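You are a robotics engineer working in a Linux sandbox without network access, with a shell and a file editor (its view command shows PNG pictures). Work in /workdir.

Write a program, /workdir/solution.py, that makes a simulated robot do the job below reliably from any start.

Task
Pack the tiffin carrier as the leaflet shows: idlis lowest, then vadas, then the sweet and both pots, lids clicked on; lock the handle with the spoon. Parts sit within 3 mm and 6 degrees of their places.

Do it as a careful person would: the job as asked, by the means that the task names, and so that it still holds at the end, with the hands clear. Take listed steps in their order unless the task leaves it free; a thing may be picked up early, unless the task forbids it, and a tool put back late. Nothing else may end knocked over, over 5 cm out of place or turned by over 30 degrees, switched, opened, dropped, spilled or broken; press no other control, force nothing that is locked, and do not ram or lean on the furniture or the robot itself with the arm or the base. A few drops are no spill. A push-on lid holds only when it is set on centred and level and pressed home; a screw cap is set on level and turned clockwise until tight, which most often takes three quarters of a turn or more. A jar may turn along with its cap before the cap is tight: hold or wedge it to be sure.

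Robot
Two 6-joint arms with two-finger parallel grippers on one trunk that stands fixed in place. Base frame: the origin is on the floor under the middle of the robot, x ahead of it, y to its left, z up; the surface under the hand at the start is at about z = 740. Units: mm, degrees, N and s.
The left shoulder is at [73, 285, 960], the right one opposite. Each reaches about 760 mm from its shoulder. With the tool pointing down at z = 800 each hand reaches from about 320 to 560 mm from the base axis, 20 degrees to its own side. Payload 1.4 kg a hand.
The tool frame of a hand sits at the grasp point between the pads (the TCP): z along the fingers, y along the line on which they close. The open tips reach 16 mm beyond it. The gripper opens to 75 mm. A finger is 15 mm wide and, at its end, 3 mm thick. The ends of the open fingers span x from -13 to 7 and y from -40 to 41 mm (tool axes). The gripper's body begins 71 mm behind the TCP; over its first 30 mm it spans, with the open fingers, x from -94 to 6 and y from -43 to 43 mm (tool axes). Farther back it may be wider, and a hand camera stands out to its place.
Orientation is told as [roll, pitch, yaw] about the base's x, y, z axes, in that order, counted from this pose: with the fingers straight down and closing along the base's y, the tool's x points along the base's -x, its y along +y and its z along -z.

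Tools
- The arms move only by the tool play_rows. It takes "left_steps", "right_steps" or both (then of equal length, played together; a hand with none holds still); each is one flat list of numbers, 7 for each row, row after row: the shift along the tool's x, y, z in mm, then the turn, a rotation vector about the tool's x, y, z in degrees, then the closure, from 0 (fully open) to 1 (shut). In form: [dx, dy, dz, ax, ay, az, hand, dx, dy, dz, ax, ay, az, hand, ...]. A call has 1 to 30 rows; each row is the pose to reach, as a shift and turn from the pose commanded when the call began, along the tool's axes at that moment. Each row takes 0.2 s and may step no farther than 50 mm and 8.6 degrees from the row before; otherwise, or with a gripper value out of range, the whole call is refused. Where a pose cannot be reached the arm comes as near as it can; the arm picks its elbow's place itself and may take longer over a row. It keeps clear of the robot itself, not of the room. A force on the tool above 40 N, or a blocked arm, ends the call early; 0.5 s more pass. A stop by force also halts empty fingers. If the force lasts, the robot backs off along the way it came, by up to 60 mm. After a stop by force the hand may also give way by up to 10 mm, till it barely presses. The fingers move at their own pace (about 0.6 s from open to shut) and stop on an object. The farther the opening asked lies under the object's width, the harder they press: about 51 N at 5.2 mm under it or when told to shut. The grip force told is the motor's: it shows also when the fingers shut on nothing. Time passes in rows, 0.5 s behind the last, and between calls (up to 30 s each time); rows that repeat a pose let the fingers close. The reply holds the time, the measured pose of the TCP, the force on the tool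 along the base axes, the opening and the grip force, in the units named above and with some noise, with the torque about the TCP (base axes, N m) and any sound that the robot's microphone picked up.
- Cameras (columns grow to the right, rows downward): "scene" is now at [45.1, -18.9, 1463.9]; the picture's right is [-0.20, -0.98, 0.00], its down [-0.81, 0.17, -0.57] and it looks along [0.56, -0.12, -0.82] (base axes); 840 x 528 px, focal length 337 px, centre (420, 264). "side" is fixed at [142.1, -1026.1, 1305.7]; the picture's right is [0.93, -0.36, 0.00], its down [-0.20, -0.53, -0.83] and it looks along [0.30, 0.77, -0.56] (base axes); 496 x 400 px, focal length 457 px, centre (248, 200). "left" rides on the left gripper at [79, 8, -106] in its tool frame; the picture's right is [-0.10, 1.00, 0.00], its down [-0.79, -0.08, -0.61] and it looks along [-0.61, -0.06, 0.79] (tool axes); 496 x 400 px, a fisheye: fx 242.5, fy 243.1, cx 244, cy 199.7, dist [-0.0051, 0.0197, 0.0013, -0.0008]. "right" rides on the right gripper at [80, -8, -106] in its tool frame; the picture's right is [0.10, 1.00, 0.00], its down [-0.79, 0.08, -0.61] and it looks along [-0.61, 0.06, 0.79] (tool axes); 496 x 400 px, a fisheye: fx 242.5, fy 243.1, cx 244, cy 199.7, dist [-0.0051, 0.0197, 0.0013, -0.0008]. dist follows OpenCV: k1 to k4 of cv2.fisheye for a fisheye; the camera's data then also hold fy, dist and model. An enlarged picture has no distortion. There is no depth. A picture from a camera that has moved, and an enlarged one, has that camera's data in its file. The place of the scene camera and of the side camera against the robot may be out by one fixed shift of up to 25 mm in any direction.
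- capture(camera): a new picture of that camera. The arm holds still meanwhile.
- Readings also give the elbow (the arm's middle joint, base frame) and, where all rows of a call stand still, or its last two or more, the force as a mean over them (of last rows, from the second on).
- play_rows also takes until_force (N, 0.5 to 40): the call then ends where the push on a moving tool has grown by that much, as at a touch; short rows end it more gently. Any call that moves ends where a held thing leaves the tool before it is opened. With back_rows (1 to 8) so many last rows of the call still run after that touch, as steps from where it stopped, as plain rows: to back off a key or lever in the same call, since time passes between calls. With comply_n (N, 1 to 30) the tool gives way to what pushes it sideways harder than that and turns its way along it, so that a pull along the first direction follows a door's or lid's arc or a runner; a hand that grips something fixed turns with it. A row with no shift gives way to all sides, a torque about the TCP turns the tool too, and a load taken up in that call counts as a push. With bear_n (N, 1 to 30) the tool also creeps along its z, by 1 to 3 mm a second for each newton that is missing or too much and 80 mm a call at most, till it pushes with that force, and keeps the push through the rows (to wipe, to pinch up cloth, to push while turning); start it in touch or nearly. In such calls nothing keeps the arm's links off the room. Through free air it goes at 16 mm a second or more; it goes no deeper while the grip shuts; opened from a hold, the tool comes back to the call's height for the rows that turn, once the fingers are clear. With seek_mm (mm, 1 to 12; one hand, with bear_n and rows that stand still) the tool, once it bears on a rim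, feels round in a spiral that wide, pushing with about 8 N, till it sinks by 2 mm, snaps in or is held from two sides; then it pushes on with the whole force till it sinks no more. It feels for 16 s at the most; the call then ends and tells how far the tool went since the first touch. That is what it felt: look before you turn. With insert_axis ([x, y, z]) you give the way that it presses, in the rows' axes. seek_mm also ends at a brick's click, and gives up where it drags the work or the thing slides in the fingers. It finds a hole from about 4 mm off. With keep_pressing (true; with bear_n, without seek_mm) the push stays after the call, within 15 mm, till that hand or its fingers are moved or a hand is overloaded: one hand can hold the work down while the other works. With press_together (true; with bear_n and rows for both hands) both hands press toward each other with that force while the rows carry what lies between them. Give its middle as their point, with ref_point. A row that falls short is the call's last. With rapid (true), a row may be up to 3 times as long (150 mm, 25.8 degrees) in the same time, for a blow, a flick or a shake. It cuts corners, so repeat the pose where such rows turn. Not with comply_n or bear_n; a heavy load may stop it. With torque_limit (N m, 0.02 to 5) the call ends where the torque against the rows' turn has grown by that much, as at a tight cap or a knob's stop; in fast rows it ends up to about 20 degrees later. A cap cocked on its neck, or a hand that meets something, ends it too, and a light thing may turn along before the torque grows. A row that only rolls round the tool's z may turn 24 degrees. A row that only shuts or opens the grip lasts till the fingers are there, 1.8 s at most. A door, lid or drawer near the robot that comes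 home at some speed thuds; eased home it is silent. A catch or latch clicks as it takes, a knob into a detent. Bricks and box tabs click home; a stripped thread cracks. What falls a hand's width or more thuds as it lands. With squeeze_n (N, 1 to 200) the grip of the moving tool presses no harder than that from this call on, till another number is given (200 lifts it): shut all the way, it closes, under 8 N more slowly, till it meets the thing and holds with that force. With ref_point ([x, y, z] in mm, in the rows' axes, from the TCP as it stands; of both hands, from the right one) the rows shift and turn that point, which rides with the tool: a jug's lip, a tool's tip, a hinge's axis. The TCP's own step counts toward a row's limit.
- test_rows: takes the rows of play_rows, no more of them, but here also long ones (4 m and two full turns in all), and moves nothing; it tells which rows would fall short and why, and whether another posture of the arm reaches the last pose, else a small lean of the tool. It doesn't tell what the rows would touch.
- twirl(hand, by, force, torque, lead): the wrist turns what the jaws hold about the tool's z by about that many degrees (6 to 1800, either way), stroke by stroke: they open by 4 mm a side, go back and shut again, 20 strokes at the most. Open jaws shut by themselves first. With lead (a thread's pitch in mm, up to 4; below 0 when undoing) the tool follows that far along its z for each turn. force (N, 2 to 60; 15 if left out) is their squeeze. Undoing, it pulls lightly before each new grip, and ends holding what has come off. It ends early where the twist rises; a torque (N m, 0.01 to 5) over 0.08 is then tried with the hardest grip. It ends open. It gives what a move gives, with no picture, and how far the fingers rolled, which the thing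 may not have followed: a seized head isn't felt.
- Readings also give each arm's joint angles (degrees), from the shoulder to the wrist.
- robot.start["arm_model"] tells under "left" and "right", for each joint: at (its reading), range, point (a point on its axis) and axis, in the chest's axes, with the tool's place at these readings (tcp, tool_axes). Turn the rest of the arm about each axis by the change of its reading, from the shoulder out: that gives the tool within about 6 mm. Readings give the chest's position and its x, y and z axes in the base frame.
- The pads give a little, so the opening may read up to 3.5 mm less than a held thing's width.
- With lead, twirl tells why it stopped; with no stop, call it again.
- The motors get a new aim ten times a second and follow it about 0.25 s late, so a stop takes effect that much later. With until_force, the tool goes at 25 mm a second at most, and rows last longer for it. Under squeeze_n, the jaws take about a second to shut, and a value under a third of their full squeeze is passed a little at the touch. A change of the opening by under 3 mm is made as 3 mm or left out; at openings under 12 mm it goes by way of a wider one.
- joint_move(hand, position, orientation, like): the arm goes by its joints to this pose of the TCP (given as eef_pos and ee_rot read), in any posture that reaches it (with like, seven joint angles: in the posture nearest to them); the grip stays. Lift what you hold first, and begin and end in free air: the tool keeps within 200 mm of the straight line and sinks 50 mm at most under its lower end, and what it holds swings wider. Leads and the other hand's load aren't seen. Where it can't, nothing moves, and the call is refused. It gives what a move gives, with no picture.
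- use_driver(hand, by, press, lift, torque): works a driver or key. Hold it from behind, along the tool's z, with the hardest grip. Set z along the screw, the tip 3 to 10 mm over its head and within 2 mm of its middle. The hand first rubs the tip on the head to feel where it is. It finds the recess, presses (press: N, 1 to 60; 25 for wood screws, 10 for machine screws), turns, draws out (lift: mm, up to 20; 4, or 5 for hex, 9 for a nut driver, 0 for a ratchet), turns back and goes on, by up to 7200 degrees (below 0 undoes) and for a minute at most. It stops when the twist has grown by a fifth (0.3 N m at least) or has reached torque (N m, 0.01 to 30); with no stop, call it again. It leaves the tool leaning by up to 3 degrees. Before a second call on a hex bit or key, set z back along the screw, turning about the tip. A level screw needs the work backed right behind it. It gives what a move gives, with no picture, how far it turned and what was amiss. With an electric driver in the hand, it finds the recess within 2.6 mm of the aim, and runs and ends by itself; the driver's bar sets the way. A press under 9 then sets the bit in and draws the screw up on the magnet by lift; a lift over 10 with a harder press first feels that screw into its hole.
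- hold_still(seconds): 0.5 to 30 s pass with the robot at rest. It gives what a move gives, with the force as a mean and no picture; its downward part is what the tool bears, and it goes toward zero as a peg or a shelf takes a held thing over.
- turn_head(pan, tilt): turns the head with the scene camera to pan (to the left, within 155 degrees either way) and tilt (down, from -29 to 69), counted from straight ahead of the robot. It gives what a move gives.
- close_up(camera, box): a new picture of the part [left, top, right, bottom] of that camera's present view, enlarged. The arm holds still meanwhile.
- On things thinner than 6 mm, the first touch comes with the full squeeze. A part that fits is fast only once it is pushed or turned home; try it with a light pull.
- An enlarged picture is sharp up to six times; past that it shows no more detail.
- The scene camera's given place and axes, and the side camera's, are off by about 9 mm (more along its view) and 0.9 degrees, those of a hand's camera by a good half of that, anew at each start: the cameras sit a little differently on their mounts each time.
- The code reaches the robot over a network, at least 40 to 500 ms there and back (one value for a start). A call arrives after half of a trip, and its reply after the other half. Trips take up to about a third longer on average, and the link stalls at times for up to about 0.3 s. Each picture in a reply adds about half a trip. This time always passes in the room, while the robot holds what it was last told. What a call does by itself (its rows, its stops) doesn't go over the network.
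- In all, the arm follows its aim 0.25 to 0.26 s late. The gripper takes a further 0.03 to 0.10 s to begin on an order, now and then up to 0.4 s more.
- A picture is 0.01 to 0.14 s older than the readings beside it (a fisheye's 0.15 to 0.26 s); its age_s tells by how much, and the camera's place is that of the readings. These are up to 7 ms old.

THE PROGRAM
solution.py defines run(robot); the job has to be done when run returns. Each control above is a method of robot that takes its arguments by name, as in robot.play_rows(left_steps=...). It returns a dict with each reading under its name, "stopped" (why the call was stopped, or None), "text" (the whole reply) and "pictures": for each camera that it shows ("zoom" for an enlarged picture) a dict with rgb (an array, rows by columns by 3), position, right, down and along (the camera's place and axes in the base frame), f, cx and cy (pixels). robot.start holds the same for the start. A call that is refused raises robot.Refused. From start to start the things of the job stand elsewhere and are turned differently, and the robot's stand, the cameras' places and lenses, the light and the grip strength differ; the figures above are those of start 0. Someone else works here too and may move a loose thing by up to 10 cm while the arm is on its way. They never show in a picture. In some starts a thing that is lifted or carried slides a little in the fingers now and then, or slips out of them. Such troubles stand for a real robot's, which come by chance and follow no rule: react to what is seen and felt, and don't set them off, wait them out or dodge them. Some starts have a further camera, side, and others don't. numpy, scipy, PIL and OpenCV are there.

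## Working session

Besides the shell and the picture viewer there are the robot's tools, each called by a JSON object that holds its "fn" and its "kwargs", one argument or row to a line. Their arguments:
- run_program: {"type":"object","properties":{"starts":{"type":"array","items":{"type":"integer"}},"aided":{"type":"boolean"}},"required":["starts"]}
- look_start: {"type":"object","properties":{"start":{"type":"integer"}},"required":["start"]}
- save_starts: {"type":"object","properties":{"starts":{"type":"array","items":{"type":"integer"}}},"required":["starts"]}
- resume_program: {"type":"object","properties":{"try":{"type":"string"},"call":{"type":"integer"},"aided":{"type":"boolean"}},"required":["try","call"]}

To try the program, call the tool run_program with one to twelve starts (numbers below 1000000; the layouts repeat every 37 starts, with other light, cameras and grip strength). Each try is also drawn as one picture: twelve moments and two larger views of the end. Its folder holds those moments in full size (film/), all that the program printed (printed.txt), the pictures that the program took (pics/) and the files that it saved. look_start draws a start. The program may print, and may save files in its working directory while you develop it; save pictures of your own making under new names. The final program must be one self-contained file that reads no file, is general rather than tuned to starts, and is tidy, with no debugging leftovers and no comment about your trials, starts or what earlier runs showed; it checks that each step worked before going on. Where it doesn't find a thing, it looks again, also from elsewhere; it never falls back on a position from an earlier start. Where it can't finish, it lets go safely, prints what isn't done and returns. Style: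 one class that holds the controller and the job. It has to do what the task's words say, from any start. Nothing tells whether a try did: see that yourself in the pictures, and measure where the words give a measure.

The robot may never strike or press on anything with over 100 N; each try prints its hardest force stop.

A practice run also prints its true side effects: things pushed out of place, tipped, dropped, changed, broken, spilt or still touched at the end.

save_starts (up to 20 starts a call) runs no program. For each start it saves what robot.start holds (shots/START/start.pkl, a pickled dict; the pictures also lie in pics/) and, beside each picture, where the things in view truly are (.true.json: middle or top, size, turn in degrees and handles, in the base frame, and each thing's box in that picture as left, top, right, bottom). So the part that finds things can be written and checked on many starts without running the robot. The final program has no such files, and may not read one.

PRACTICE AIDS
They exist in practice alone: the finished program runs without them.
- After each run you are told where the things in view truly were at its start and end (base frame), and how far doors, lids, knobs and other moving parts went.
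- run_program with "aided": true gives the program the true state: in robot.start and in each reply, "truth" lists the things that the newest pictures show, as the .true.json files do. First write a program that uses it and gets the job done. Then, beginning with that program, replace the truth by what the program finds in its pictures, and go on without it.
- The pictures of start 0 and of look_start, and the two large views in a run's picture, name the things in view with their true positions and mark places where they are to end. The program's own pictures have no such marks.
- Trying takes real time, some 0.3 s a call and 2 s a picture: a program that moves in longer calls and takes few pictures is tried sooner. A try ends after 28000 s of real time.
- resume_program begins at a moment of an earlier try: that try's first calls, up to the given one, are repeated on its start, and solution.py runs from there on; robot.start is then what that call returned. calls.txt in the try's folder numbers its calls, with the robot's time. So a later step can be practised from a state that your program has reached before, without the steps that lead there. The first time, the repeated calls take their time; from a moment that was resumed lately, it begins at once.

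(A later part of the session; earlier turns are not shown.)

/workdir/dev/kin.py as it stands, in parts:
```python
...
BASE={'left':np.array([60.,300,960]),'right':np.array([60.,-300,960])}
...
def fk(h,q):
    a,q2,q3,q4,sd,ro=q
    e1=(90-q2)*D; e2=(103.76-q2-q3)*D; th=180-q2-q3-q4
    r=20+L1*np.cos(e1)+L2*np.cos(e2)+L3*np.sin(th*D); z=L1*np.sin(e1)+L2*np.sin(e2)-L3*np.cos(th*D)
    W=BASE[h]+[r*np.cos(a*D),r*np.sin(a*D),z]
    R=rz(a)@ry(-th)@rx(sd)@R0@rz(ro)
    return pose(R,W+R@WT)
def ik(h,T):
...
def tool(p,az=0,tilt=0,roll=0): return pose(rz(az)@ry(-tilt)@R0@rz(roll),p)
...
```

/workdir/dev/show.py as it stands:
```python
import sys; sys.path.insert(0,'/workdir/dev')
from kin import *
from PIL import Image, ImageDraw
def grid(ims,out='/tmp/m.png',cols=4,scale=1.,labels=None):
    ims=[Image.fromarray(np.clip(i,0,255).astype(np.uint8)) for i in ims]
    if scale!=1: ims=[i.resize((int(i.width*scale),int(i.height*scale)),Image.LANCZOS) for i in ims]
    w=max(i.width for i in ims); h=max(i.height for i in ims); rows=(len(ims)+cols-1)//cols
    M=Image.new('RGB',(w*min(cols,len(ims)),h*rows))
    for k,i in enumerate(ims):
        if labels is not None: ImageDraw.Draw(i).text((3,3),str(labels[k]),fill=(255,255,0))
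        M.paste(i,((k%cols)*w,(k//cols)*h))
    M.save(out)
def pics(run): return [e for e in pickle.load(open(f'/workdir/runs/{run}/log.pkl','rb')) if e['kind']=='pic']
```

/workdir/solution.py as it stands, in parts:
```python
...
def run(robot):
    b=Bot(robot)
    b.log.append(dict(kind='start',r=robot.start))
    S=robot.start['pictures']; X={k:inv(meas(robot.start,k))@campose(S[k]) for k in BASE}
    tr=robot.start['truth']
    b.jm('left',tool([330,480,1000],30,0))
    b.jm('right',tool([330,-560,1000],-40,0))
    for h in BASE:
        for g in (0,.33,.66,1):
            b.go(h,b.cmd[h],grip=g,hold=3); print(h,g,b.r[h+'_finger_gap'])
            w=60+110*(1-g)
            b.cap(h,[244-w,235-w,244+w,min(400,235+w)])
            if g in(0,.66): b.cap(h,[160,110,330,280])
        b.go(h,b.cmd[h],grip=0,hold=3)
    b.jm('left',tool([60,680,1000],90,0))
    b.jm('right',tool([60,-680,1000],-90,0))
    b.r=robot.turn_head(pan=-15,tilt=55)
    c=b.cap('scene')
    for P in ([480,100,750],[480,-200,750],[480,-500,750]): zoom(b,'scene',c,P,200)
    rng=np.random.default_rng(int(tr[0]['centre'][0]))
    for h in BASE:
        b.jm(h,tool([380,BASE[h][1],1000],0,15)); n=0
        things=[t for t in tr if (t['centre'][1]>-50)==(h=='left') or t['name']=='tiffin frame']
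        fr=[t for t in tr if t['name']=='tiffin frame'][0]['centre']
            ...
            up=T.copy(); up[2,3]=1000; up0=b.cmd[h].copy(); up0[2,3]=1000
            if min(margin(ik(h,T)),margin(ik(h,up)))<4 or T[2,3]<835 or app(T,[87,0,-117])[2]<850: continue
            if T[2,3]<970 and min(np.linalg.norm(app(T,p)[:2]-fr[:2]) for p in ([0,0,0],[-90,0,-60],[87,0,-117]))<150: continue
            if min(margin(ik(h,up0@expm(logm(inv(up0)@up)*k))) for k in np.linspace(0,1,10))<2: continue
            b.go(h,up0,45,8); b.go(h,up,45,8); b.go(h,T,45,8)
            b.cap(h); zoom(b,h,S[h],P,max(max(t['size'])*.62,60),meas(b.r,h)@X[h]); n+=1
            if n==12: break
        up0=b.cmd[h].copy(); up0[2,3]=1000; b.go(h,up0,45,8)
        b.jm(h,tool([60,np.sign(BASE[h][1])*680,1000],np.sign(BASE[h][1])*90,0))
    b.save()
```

{"fn": "run_program", "kwargs": {
  "starts": [1,2,4,6],
  "aided": true
}}

```text
start 1: the program crashed; ended at 2 s after 2 calls; force stops 0; side effects: none; picture: runs/008_start1/film.png
truly, at the start (base frame, mm): tiffin frame middle [556.0, -135.0, 833.0], turned -173.0 degrees; tiffin tin middle [645.0, 53.0, 766.0], turned -177.0 degrees; tiffin tin middle [667.0, -326.0, 766.0], turned -141.0 degrees; tiffin tin middle [635.0, 285.0, 766.0], turned -23.0 degrees; idli middle [475.0, 275.0, 755.0], turned -91.0 degrees; vada middle [397.0, 276.0, 754.0], turned -91.0 degrees; idli middle [474.0, 197.0, 755.0], turned -91.0 degrees; vada middle [396.0, 198.0, 754.0], turned -91.0 degrees; idli middle [472.0, 119.0, 755.0], turned -91.0 degrees; vada middle [394.0, 120.0, 754.0], turned -91.0 degrees; chutney pot middle [354.0, -136.0, 755.0], turned 155.0 degrees; chutney pot middle [513.0, -445.0, 755.0], turned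 -68.0 degrees; laddoo sweet middle [432.0, -196.0, 758.0], turned 21.0 degrees; tiffin lid middle [751.0, -512.0, 752.0], turned -8.0 degrees; carrying handle middle [507.0, -587.0, 765.0], turned 36.0 degrees; tiffin spoon middle [403.0, -490.0, 754.0], turned -92.0 degrees
truly, at the end (base frame, mm): tiffin frame middle [556.0, -135.0, 833.0], turned -173.0 degrees; tiffin tin middle [645.0, 53.0, 766.0], turned -177.0 degrees; tiffin tin middle [667.0, -326.0, 766.0], turned -141.0 degrees; tiffin tin middle [635.0, 285.0, 766.0], turned -23.0 degrees; idli middle [475.0, 275.0, 755.0], turned -91.0 degrees; vada middle [397.0, 276.0, 754.0], turned -91.0 degrees; idli middle [474.0, 197.0, 755.0], turned -91.0 degrees; vada middle [396.0, 198.0, 754.0], turned -91.0 degrees; idli middle [472.0, 119.0, 755.0], turned -91.0 degrees; vada middle [394.0, 120.0, 754.0], turned -91.0 degrees; chutney pot middle [354.0, -136.0, 755.0], turned 155.0 degrees; chutney pot middle [513.0, -445.0, 755.0], turned -68.0 degrees; laddoo sweet middle [432.0, -196.0, 758.0], turned 21.0 degrees; tiffin lid middle [751.0, -512.0, 752.0], turned -8.0 degrees; carrying handle middle [507.0, -587.0, 765.0], turned 36.0 degrees; tiffin spoon middle [403.0, -490.0, 754.0], turned -92.0 degrees
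Traceback (most recent call last):
  File "solution.py", line 9, in run
    b.jm('right',tool([330,-560,1000],-40,0))
    ~~~~^^^^^^^^^^^^^^^^^^^^^^^^^^^^^^^^^^^^^
  File "/workdir/dev/kin.py", line 68, in jm
    s.r=s.robot.joint_move(hand=h,position=list(T[:3,3]),orientation=list(to_rpy(T))); s.cmd[h]=T.copy(); s.note(h,'jm')
        ~~~~~~~~~~~~~~~~~~^^^^^^^^^^^^^^^^^^^^^^^^^^^^^^^^^^^^^^^^^^^^^^^^^^^^^^^^^^^
Refused: it found no way there; nothing moved

start 2: the program crashed; ended at 2 s after 2 calls; force stops 0; side effects: none; picture: runs/008_start2/film.png
truly, at the start (base frame, mm): tiffin frame middle [582.0, -251.0, 833.0], turned 13.0 degrees; tiffin tin middle [613.0, -67.0, 766.0], turned -1.0 degrees; tiffin tin middle [574.0, -451.0, 766.0], turned -10.0 degrees; tiffin tin middle [595.0, 78.0, 766.0], turned -176.0 degrees; idli middle [419.0, 144.0, 755.0], turned -91.0 degrees; vada middle [341.0, 146.0, 754.0], turned -91.0 degrees; idli middle [417.0, 66.0, 755.0], turned -91.0 degrees; vada middle [339.0, 68.0, 754.0], turned -91.0 degrees; idli middle [416.0, -12.0, 755.0], turned -91.0 degrees; vada middle [338.0, -10.0, 754.0], turned -91.0 degrees; chutney pot middle [341.0, -263.0, 755.0], turned 48.0 degrees; chutney pot middle [370.0, -373.0, 755.0], turned 91.0 degrees; laddoo sweet middle [345.0, -173.0, 758.0], turned 63.0 degrees; tiffin lid middle [664.0, -645.0, 752.0], turned 148.0 degrees; carrying handle middle [420.0, -491.0, 765.0], turned -74.0 degrees; tiffin spoon middle [321.0, -611.0, 754.0], turned -96.0 degrees
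truly, at the end (base frame, mm): tiffin frame middle [582.0, -251.0, 833.0], turned 13.0 degrees; tiffin tin middle [613.0, -67.0, 766.0], turned -1.0 degrees; tiffin tin middle [574.0, -451.0, 766.0], turned -10.0 degrees; tiffin tin middle [595.0, 78.0, 766.0], turned -176.0 degrees; idli middle [419.0, 144.0, 755.0], turned -91.0 degrees; vada middle [341.0, 146.0, 754.0], turned -91.0 degrees; idli middle [417.0, 66.0, 755.0], turned -91.0 degrees; vada middle [339.0, 68.0, 754.0], turned -91.0 degrees; idli middle [416.0, -12.0, 755.0], turned -91.0 degrees; vada middle [338.0, -10.0, 754.0], turned -91.0 degrees; chutney pot middle [341.0, -263.0, 755.0], turned 48.0 degrees; chutney pot middle [370.0, -373.0, 755.0], turned 91.0 degrees; laddoo sweet middle [345.0, -173.0, 758.0], turned 63.0 degrees; tiffin lid middle [664.0, -645.0, 752.0], turned 148.0 degrees; carrying handle middle [420.0, -491.0, 765.0], turned -74.0 degrees; tiffin spoon middle [321.0, -611.0, 754.0], turned -96.0 degrees
Traceback (most recent call last):
  File "solution.py", line 9, in run
    b.jm('right',tool([330,-560,1000],-40,0))
    ~~~~^^^^^^^^^^^^^^^^^^^^^^^^^^^^^^^^^^^^^
  File "/workdir/dev/kin.py", line 68, in jm
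    s.r=s.robot.joint_move(hand=h,position=list(T[:3,3]),orientation=list(to_rpy(T))); s.cmd[h]=T.copy(); s.note(h,'jm')
        ~~~~~~~~~~~~~~~~~~^^^^^^^^^^^^^^^^^^^^^^^^^^^^^^^^^^^^^^^^^^^^^^^^^^^^^^^^^^^
Refused: it found no way there; nothing moved

start 4: the program crashed; ended at 2 s after 2 calls; force stops 0; side effects: none; picture: runs/008_start4/film.png
truly, at the start (base frame, mm): tiffin frame middle [532.0, -267.0, 833.0], turned 28.0 degrees; tiffin tin middle [558.0, -21.0, 766.0], turned -170.0 degrees; tiffin tin middle [467.0, -464.0, 766.0], turned -15.0 degrees; tiffin tin middle [540.0, 175.0, 766.0], turned -6.0 degrees; idli middle [378.0, 117.0, 755.0], turned -83.0 degrees; vada middle [300.0, 108.0, 754.0], turned -83.0 degrees; idli middle [387.0, 40.0, 755.0], turned -83.0 degrees; vada middle [310.0, 31.0, 754.0], turned -83.0 degrees; idli middle [396.0, -37.0, 755.0], turned -83.0 degrees; vada middle [319.0, -47.0, 754.0], turned -83.0 degrees; chutney pot middle [382.0, -308.0, 755.0], turned -113.0 degrees; chutney pot middle [298.0, -454.0, 755.0], turned 14.0 degrees; laddoo sweet middle [353.0, -223.0, 758.0], turned 18.0 degrees; tiffin lid middle [600.0, -678.0, 752.0], turned 78.0 degrees; carrying handle middle [368.0, -680.0, 765.0], turned -73.0 degrees; tiffin spoon middle [288.0, -599.0, 754.0], turned -101.0 degrees
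truly, at the end (base frame, mm): tiffin frame middle [532.0, -267.0, 833.0], turned 28.0 degrees; tiffin tin middle [558.0, -21.0, 766.0], turned -170.0 degrees; tiffin tin middle [467.0, -464.0, 766.0], turned -15.0 degrees; tiffin tin middle [540.0, 175.0, 766.0], turned -6.0 degrees; idli middle [378.0, 117.0, 755.0], turned -83.0 degrees; vada middle [300.0, 108.0, 754.0], turned -83.0 degrees; idli middle [387.0, 40.0, 755.0], turned -83.0 degrees; vada middle [310.0, 31.0, 754.0], turned -83.0 degrees; idli middle [396.0, -37.0, 755.0], turned -83.0 degrees; vada middle [319.0, -47.0, 754.0], turned -83.0 degrees; chutney pot middle [382.0, -308.0, 755.0], turned -113.0 degrees; chutney pot middle [298.0, -454.0, 755.0], turned 14.0 degrees; laddoo sweet middle [353.0, -223.0, 758.0], turned 18.0 degrees; tiffin lid middle [600.0, -678.0, 752.0], turned 78.0 degrees; carrying handle middle [368.0, -680.0, 765.0], turned -73.0 degrees; tiffin spoon middle [288.0, -599.0, 754.0], turned -101.0 degrees
Traceback (most recent call last):
  File "solution.py", line 9, in run
    b.jm('right',tool([330,-560,1000],-40,0))
    ~~~~^^^^^^^^^^^^^^^^^^^^^^^^^^^^^^^^^^^^^
  File "/workdir/dev/kin.py", line 68, in jm
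    s.r=s.robot.joint_move(hand=h,position=list(T[:3,3]),orientation=list(to_rpy(T))); s.cmd[h]=T.copy(); s.note(h,'jm')
        ~~~~~~~~~~~~~~~~~~^^^^^^^^^^^^^^^^^^^^^^^^^^^^^^^^^^^^^^^^^^^^^^^^^^^^^^^^^^^
Refused: it found no way there; nothing moved

start 6: the program crashed; ended at 2 s after 2 calls; force stops 0; side effects: none; picture: runs/008_start6/film.png
truly, at the start (base frame, mm): tiffin frame middle [455.0, -168.0, 833.0], turned 90.0 degrees; tiffin tin middle [570.0, -3.0, 766.0], turned -169.0 degrees; tiffin tin middle [483.0, -364.0, 766.0], turned 23.0 degrees; tiffin tin middle [545.0, 275.0, 766.0], turned -27.0 degrees; idli middle [382.0, 266.0, 755.0], turned -90.0 degrees; vada middle [304.0, 266.0, 754.0], turned -90.0 degrees; idli middle [383.0, 188.0, 755.0], turned -90.0 degrees; vada middle [305.0, 188.0, 754.0], turned -90.0 degrees; idli middle [383.0, 110.0, 755.0], turned -90.0 degrees; vada middle [305.0, 110.0, 754.0], turned -90.0 degrees; chutney pot middle [319.0, -88.0, 755.0], turned -7.0 degrees; chutney pot middle [391.0, -54.0, 755.0], turned -65.0 degrees; laddoo sweet middle [643.0, -260.0, 758.0], turned 144.0 degrees; tiffin lid middle [612.0, -556.0, 752.0], turned -57.0 degrees; carrying handle middle [430.0, -595.0, 765.0], turned -98.0 degrees; tiffin spoon middle [316.0, -541.0, 754.0], turned -104.0 degrees
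truly, at the end (base frame, mm): tiffin frame middle [455.0, -168.0, 833.0], turned 90.0 degrees; tiffin tin middle [570.0, -3.0, 766.0], turned -169.0 degrees; tiffin tin middle [483.0, -364.0, 766.0], turned 23.0 degrees; tiffin tin middle [545.0, 275.0, 766.0], turned -27.0 degrees; idli middle [382.0, 266.0, 755.0], turned -90.0 degrees; vada middle [304.0, 266.0, 754.0], turned -90.0 degrees; idli middle [383.0, 188.0, 755.0], turned -90.0 degrees; vada middle [305.0, 188.0, 754.0], turned -90.0 degrees; idli middle [383.0, 110.0, 755.0], turned -90.0 degrees; vada middle [305.0, 110.0, 754.0], turned -90.0 degrees; chutney pot middle [319.0, -88.0, 755.0], turned -7.0 degrees; chutney pot middle [391.0, -54.0, 755.0], turned -65.0 degrees; laddoo sweet middle [643.0, -260.0, 758.0], turned 144.0 degrees; tiffin lid middle [612.0, -556.0, 752.0], turned -57.0 degrees; carrying handle middle [430.0, -595.0, 765.0], turned -98.0 degrees; tiffin spoon middle [316.0, -541.0, 754.0], turned -104.0 degrees
Traceback (most recent call last):
  File "solution.py", line 9, in run
    b.jm('right',tool([330,-560,1000],-40,0))
    ~~~~^^^^^^^^^^^^^^^^^^^^^^^^^^^^^^^^^^^^^
  File "/workdir/dev/kin.py", line 68, in jm
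    s.r=s.robot.joint_move(hand=h,position=list(T[:3,3]),orientation=list(to_rpy(T))); s.cmd[h]=T.copy(); s.note(h,'jm')
        ~~~~~~~~~~~~~~~~~~^^^^^^^^^^^^^^^^^^^^^^^^^^^^^^^^^^^^^^^^^^^^^^^^^^^^^^^^^^^
Refused: it found no way there; nothing moved
```

```bash
cd /workdir; python3 - <<'EOF'
s=open('solution.py').read()
s=s.replace("tool([330,480,1000],30,0)","fk('left',[10,8,95,70,0,0])").replace("tool([330,-560,1000],-40,0)","fk('right',[-25,8,95,70,0,0])")
s=s.replace("tool([60,680,1000],90,0)","fk('left',[70,-10,105,70,0,0])").replace("tool([60,-680,1000],-90,0)","fk('right',[-85,-10,105,70,0,0])")
s=s.replace("tool([60,np.sign(BASE[h][1])*680,1000],np.sign(BASE[h][1])*90,0)","fk(h,[70 if h=='left' else -85,-10,105,70,0,0])")
open('solution.py','w').write(s)
import sys; sys.path.insert(0,'/workdir/dev')
from kin import *
print(fk('left',[10,8,95,70,0,0])[:3,3],fk('left',[70,-10,105,70,0,0])[:3,3],ik('left',tool([380,300,1000],0,15)))
EOF
```

```text
[350.11 351.15 980.91] [ 143.16  528.49 1014.91] [ 0.    6.29 92.67 66.04  0.    0.  ]
```

{"fn": "run_program", "kwargs": {
  "starts": [1,2,4,6],
  "aided": true
}}

```text
start 1: the program ran to its end; ended at 181 s after 157 calls; force stops 0; side effects: none; picture: runs/009_start1/film.png
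truly, at the start (base frame, mm): tiffin frame middle [556.0, -135.0, 833.0], turned -173.0 degrees; tiffin tin middle [645.0, 53.0, 766.0], turned -177.0 degrees; tiffin tin middle [667.0, -326.0, 766.0], turned -141.0 degrees; tiffin tin middle [635.0, 285.0, 766.0], turned -23.0 degrees; idli middle [475.0, 275.0, 755.0], turned -91.0 degrees; vada middle [397.0, 276.0, 754.0], turned -91.0 degrees; idli middle [474.0, 197.0, 755.0], turned -91.0 degrees; vada middle [396.0, 198.0, 754.0], turned -91.0 degrees; idli middle [472.0, 119.0, 755.0], turned -91.0 degrees; vada middle [394.0, 120.0, 754.0], turned -91.0 degrees; chutney pot middle [354.0, -136.0, 755.0], turned 155.0 degrees; chutney pot middle [513.0, -445.0, 755.0], turned -68.0 degrees; laddoo sweet middle [432.0, -196.0, 758.0], turned 21.0 degrees; tiffin lid middle [751.0, -512.0, 752.0], turned -8.0 degrees; carrying handle middle [507.0, -587.0, 765.0], turned 36.0 degrees; tiffin spoon middle [403.0, -490.0, 754.0], turned -92.0 degrees
truly, at the end (base frame, mm): tiffin frame middle [556.0, -135.0, 833.0], turned -173.0 degrees; tiffin tin middle [645.0, 53.0, 766.0], turned -177.0 degrees; tiffin tin middle [667.0, -326.0, 766.0], turned -141.0 degrees; tiffin tin middle [635.0, 285.0, 766.0], turned -23.0 degrees; idli middle [475.0, 275.0, 755.0], turned -91.0 degrees; vada middle [397.0, 276.0, 754.0], turned -91.0 degrees; idli middle [474.0, 197.0, 755.0], turned -91.0 degrees; vada middle [396.0, 198.0, 754.0], turned -91.0 degrees; idli middle [472.0, 119.0, 755.0], turned -91.0 degrees; vada middle [394.0, 120.0, 754.0], turned -91.0 degrees; chutney pot middle [354.0, -136.0, 755.0], turned 155.0 degrees; chutney pot middle [513.0, -445.0, 755.0], turned -68.0 degrees; laddoo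 sweet middle [432.0, -196.0, 758.0], turned 21.0 degrees; tiffin lid middle [751.0, -512.0, 752.0], turned -8.0 degrees; carrying handle middle [507.0, -587.0, 765.0], turned 36.0 degrees; tiffin spoon middle [403.0, -490.0, 754.0], turned -92.0 degrees
left 0 74.9
left 0.33 49.9
left 0.66 25.9
left 1 0.0
right 0 74.9
right 0.33 49.9
right 0.66 25.9
right 1 0.0

start 2: the program ran to its end; ended at 181 s after 157 calls; force stops 0; side effects: none; picture: runs/009_start2/film.png
truly, at the start (base frame, mm): tiffin frame middle [582.0, -251.0, 833.0], turned 13.0 degrees; tiffin tin middle [613.0, -67.0, 766.0], turned -1.0 degrees; tiffin tin middle [574.0, -451.0, 766.0], turned -10.0 degrees; tiffin tin middle [595.0, 78.0, 766.0], turned -176.0 degrees; idli middle [419.0, 144.0, 755.0], turned -91.0 degrees; vada middle [341.0, 146.0, 754.0], turned -91.0 degrees; idli middle [417.0, 66.0, 755.0], turned -91.0 degrees; vada middle [339.0, 68.0, 754.0], turned -91.0 degrees; idli middle [416.0, -12.0, 755.0], turned -91.0 degrees; vada middle [338.0, -10.0, 754.0], turned -91.0 degrees; chutney pot middle [341.0, -263.0, 755.0], turned 48.0 degrees; chutney pot middle [370.0, -373.0, 755.0], turned 91.0 degrees; laddoo sweet middle [345.0, -173.0, 758.0], turned 63.0 degrees; tiffin lid middle [664.0, -645.0, 752.0], turned 148.0 degrees; carrying handle middle [420.0, -491.0, 765.0], turned -74.0 degrees; tiffin spoon middle [321.0, -611.0, 754.0], turned -96.0 degrees
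truly, at the end (base frame, mm): tiffin frame middle [582.0, -251.0, 833.0], turned 13.0 degrees; tiffin tin middle [613.0, -67.0, 766.0], turned -1.0 degrees; tiffin tin middle [574.0, -451.0, 766.0], turned -10.0 degrees; tiffin tin middle [595.0, 78.0, 766.0], turned -176.0 degrees; idli middle [419.0, 144.0, 755.0], turned -91.0 degrees; vada middle [341.0, 146.0, 754.0], turned -91.0 degrees; idli middle [417.0, 66.0, 755.0], turned -91.0 degrees; vada middle [339.0, 68.0, 754.0], turned -91.0 degrees; idli middle [416.0, -12.0, 755.0], turned -91.0 degrees; vada middle [338.0, -10.0, 754.0], turned -91.0 degrees; chutney pot middle [341.0, -263.0, 755.0], turned 48.0 degrees; chutney pot middle [370.0, -373.0, 755.0], turned 91.0 degrees; laddoo sweet middle [345.0, -173.0, 758.0], turned 63.0 degrees; tiffin lid middle [664.0, -645.0, 752.0], turned 148.0 degrees; carrying handle middle [420.0, -491.0, 765.0], turned -74.0 degrees; tiffin spoon middle [321.0, -611.0, 754.0], turned -96.0 degrees
left 0 75.0
left 0.33 50.0
left 0.66 26.0
left 1 0.0
right 0 75.0
right 0.33 50.0
right 0.66 26.0
right 1 0.0

start 4: the program ran to its end; ended at 177 s after 157 calls; force stops 0; side effects: none; picture: runs/009_start4/film.png
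truly, at the start (base frame, mm): tiffin frame middle [532.0, -267.0, 833.0], turned 28.0 degrees; tiffin tin middle [558.0, -21.0, 766.0], turned -170.0 degrees; tiffin tin middle [467.0, -464.0, 766.0], turned -15.0 degrees; tiffin tin middle [540.0, 175.0, 766.0], turned -6.0 degrees; idli middle [378.0, 117.0, 755.0], turned -83.0 degrees; vada middle [300.0, 108.0, 754.0], turned -83.0 degrees; idli middle [387.0, 40.0, 755.0], turned -83.0 degrees; vada middle [310.0, 31.0, 754.0], turned -83.0 degrees; idli middle [396.0, -37.0, 755.0], turned -83.0 degrees; vada middle [319.0, -47.0, 754.0], turned -83.0 degrees; chutney pot middle [382.0, -308.0, 755.0], turned -113.0 degrees; chutney pot middle [298.0, -454.0, 755.0], turned 14.0 degrees; laddoo sweet middle [353.0, -223.0, 758.0], turned 18.0 degrees; tiffin lid middle [600.0, -678.0, 752.0], turned 78.0 degrees; carrying handle middle [368.0, -680.0, 765.0], turned -73.0 degrees; tiffin spoon middle [288.0, -599.0, 754.0], turned -101.0 degrees
truly, at the end (base frame, mm): tiffin frame middle [532.0, -267.0, 833.0], turned 28.0 degrees; tiffin tin middle [558.0, -21.0, 766.0], turned -170.0 degrees; tiffin tin middle [467.0, -464.0, 766.0], turned -15.0 degrees; tiffin tin middle [540.0, 175.0, 766.0], turned -6.0 degrees; idli middle [378.0, 117.0, 755.0], turned -83.0 degrees; vada middle [300.0, 108.0, 754.0], turned -83.0 degrees; idli middle [387.0, 40.0, 755.0], turned -83.0 degrees; vada middle [310.0, 31.0, 754.0], turned -83.0 degrees; idli middle [396.0, -37.0, 755.0], turned -83.0 degrees; vada middle [319.0, -47.0, 754.0], turned -83.0 degrees; chutney pot middle [382.0, -308.0, 755.0], turned -113.0 degrees; chutney pot middle [298.0, -454.0, 755.0], turned 14.0 degrees; laddoo sweet middle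 [353.0, -223.0, 758.0], turned 18.0 degrees; tiffin lid middle [600.0, -678.0, 752.0], turned 78.0 degrees; carrying handle middle [368.0, -680.0, 765.0], turned -73.0 degrees; tiffin spoon middle [288.0, -599.0, 754.0], turned -101.0 degrees
left 0 75.0
left 0.33 49.9
left 0.66 26.0
left 1 0.0
right 0 75.0
right 0.33 49.9
right 0.66 26.0
right 1 0.0

start 6: the program ran to its end; ended at 163 s after 157 calls; force stops 0; side effects: none; picture: runs/009_start6/film.png
truly, at the start (base frame, mm): tiffin frame middle [455.0, -168.0, 833.0], turned 90.0 degrees; tiffin tin middle [570.0, -3.0, 766.0], turned -169.0 degrees; tiffin tin middle [483.0, -364.0, 766.0], turned 23.0 degrees; tiffin tin middle [545.0, 275.0, 766.0], turned -27.0 degrees; idli middle [382.0, 266.0, 755.0], turned -90.0 degrees; vada middle [304.0, 266.0, 754.0], turned -90.0 degrees; idli middle [383.0, 188.0, 755.0], turned -90.0 degrees; vada middle [305.0, 188.0, 754.0], turned -90.0 degrees; idli middle [383.0, 110.0, 755.0], turned -90.0 degrees; vada middle [305.0, 110.0, 754.0], turned -90.0 degrees; chutney pot middle [319.0, -88.0, 755.0], turned -7.0 degrees; chutney pot middle [391.0, -54.0, 755.0], turned -65.0 degrees; laddoo sweet middle [643.0, -260.0, 758.0], turned 144.0 degrees; tiffin lid middle [612.0, -556.0, 752.0], turned -57.0 degrees; carrying handle middle [430.0, -595.0, 765.0], turned -98.0 degrees; tiffin spoon middle [316.0, -541.0, 754.0], turned -104.0 degrees
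truly, at the end (base frame, mm): tiffin frame middle [455.0, -168.0, 833.0], turned 90.0 degrees; tiffin tin middle [570.0, -3.0, 766.0], turned -169.0 degrees; tiffin tin middle [483.0, -364.0, 766.0], turned 23.0 degrees; tiffin tin middle [545.0, 275.0, 766.0], turned -27.0 degrees; idli middle [382.0, 266.0, 755.0], turned -90.0 degrees; vada middle [304.0, 266.0, 754.0], turned -90.0 degrees; idli middle [383.0, 188.0, 755.0], turned -90.0 degrees; vada middle [305.0, 188.0, 754.0], turned -90.0 degrees; idli middle [383.0, 110.0, 755.0], turned -90.0 degrees; vada middle [305.0, 110.0, 754.0], turned -90.0 degrees; chutney pot middle [319.0, -88.0, 755.0], turned -7.0 degrees; chutney pot middle [391.0, -54.0, 755.0], turned -65.0 degrees; laddoo sweet middle [643.0, -260.0, 758.0], turned 144.0 degrees; tiffin lid middle [612.0, -556.0, 752.0], turned -57.0 degrees; carrying handle middle [430.0, -595.0, 765.0], turned -98.0 degrees; tiffin spoon middle [316.0, -541.0, 754.0], turned -104.0 degrees
left 0 75.0
left 0.33 50.0
left 0.66 26.0
left 1 0.0
right 0 75.0
right 0.33 50.0
right 0.66 26.0
right 1 0.0
```

```bash
cd /workdir; stat -c '%n %w' runs/009_start*/solution.py runs/009_start*/log.pkl; df -h /workdir | tail -1; du -sh runs; python3 - <<'EOF'
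import sys; sys.path.insert(0,'/workdir/dev')
from show import *
P=pics('009_start1')
ims=[(255*(P[i]['pic']['rgb']/255.)**0.6) for i in (0,1,3,4,5,7)]
grid(ims,cols=3,labels=[0,1,3,4,5,7])
EOF
```

```text
runs/009_start1/solution.py 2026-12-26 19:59:04.701073589 +0000
runs/009_start2/solution.py 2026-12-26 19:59:03.877073597 +0000
runs/009_start4/solution.py 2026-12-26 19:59:04.553073590 +0000
runs/009_start6/solution.py 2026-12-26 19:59:05.789073578 +0000
runs/009_start1/log.pkl 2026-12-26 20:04:01.637070702 +0000
runs/009_start2/log.pkl 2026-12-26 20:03:55.393070763 +0000
runs/009_start4/log.pkl 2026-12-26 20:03:59.841070719 +0000
runs/009_start6/log.pkl 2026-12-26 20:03:42.837070885 +0000
/dev/vda        252G  1.9G   80G   3% /
485M	runs
```

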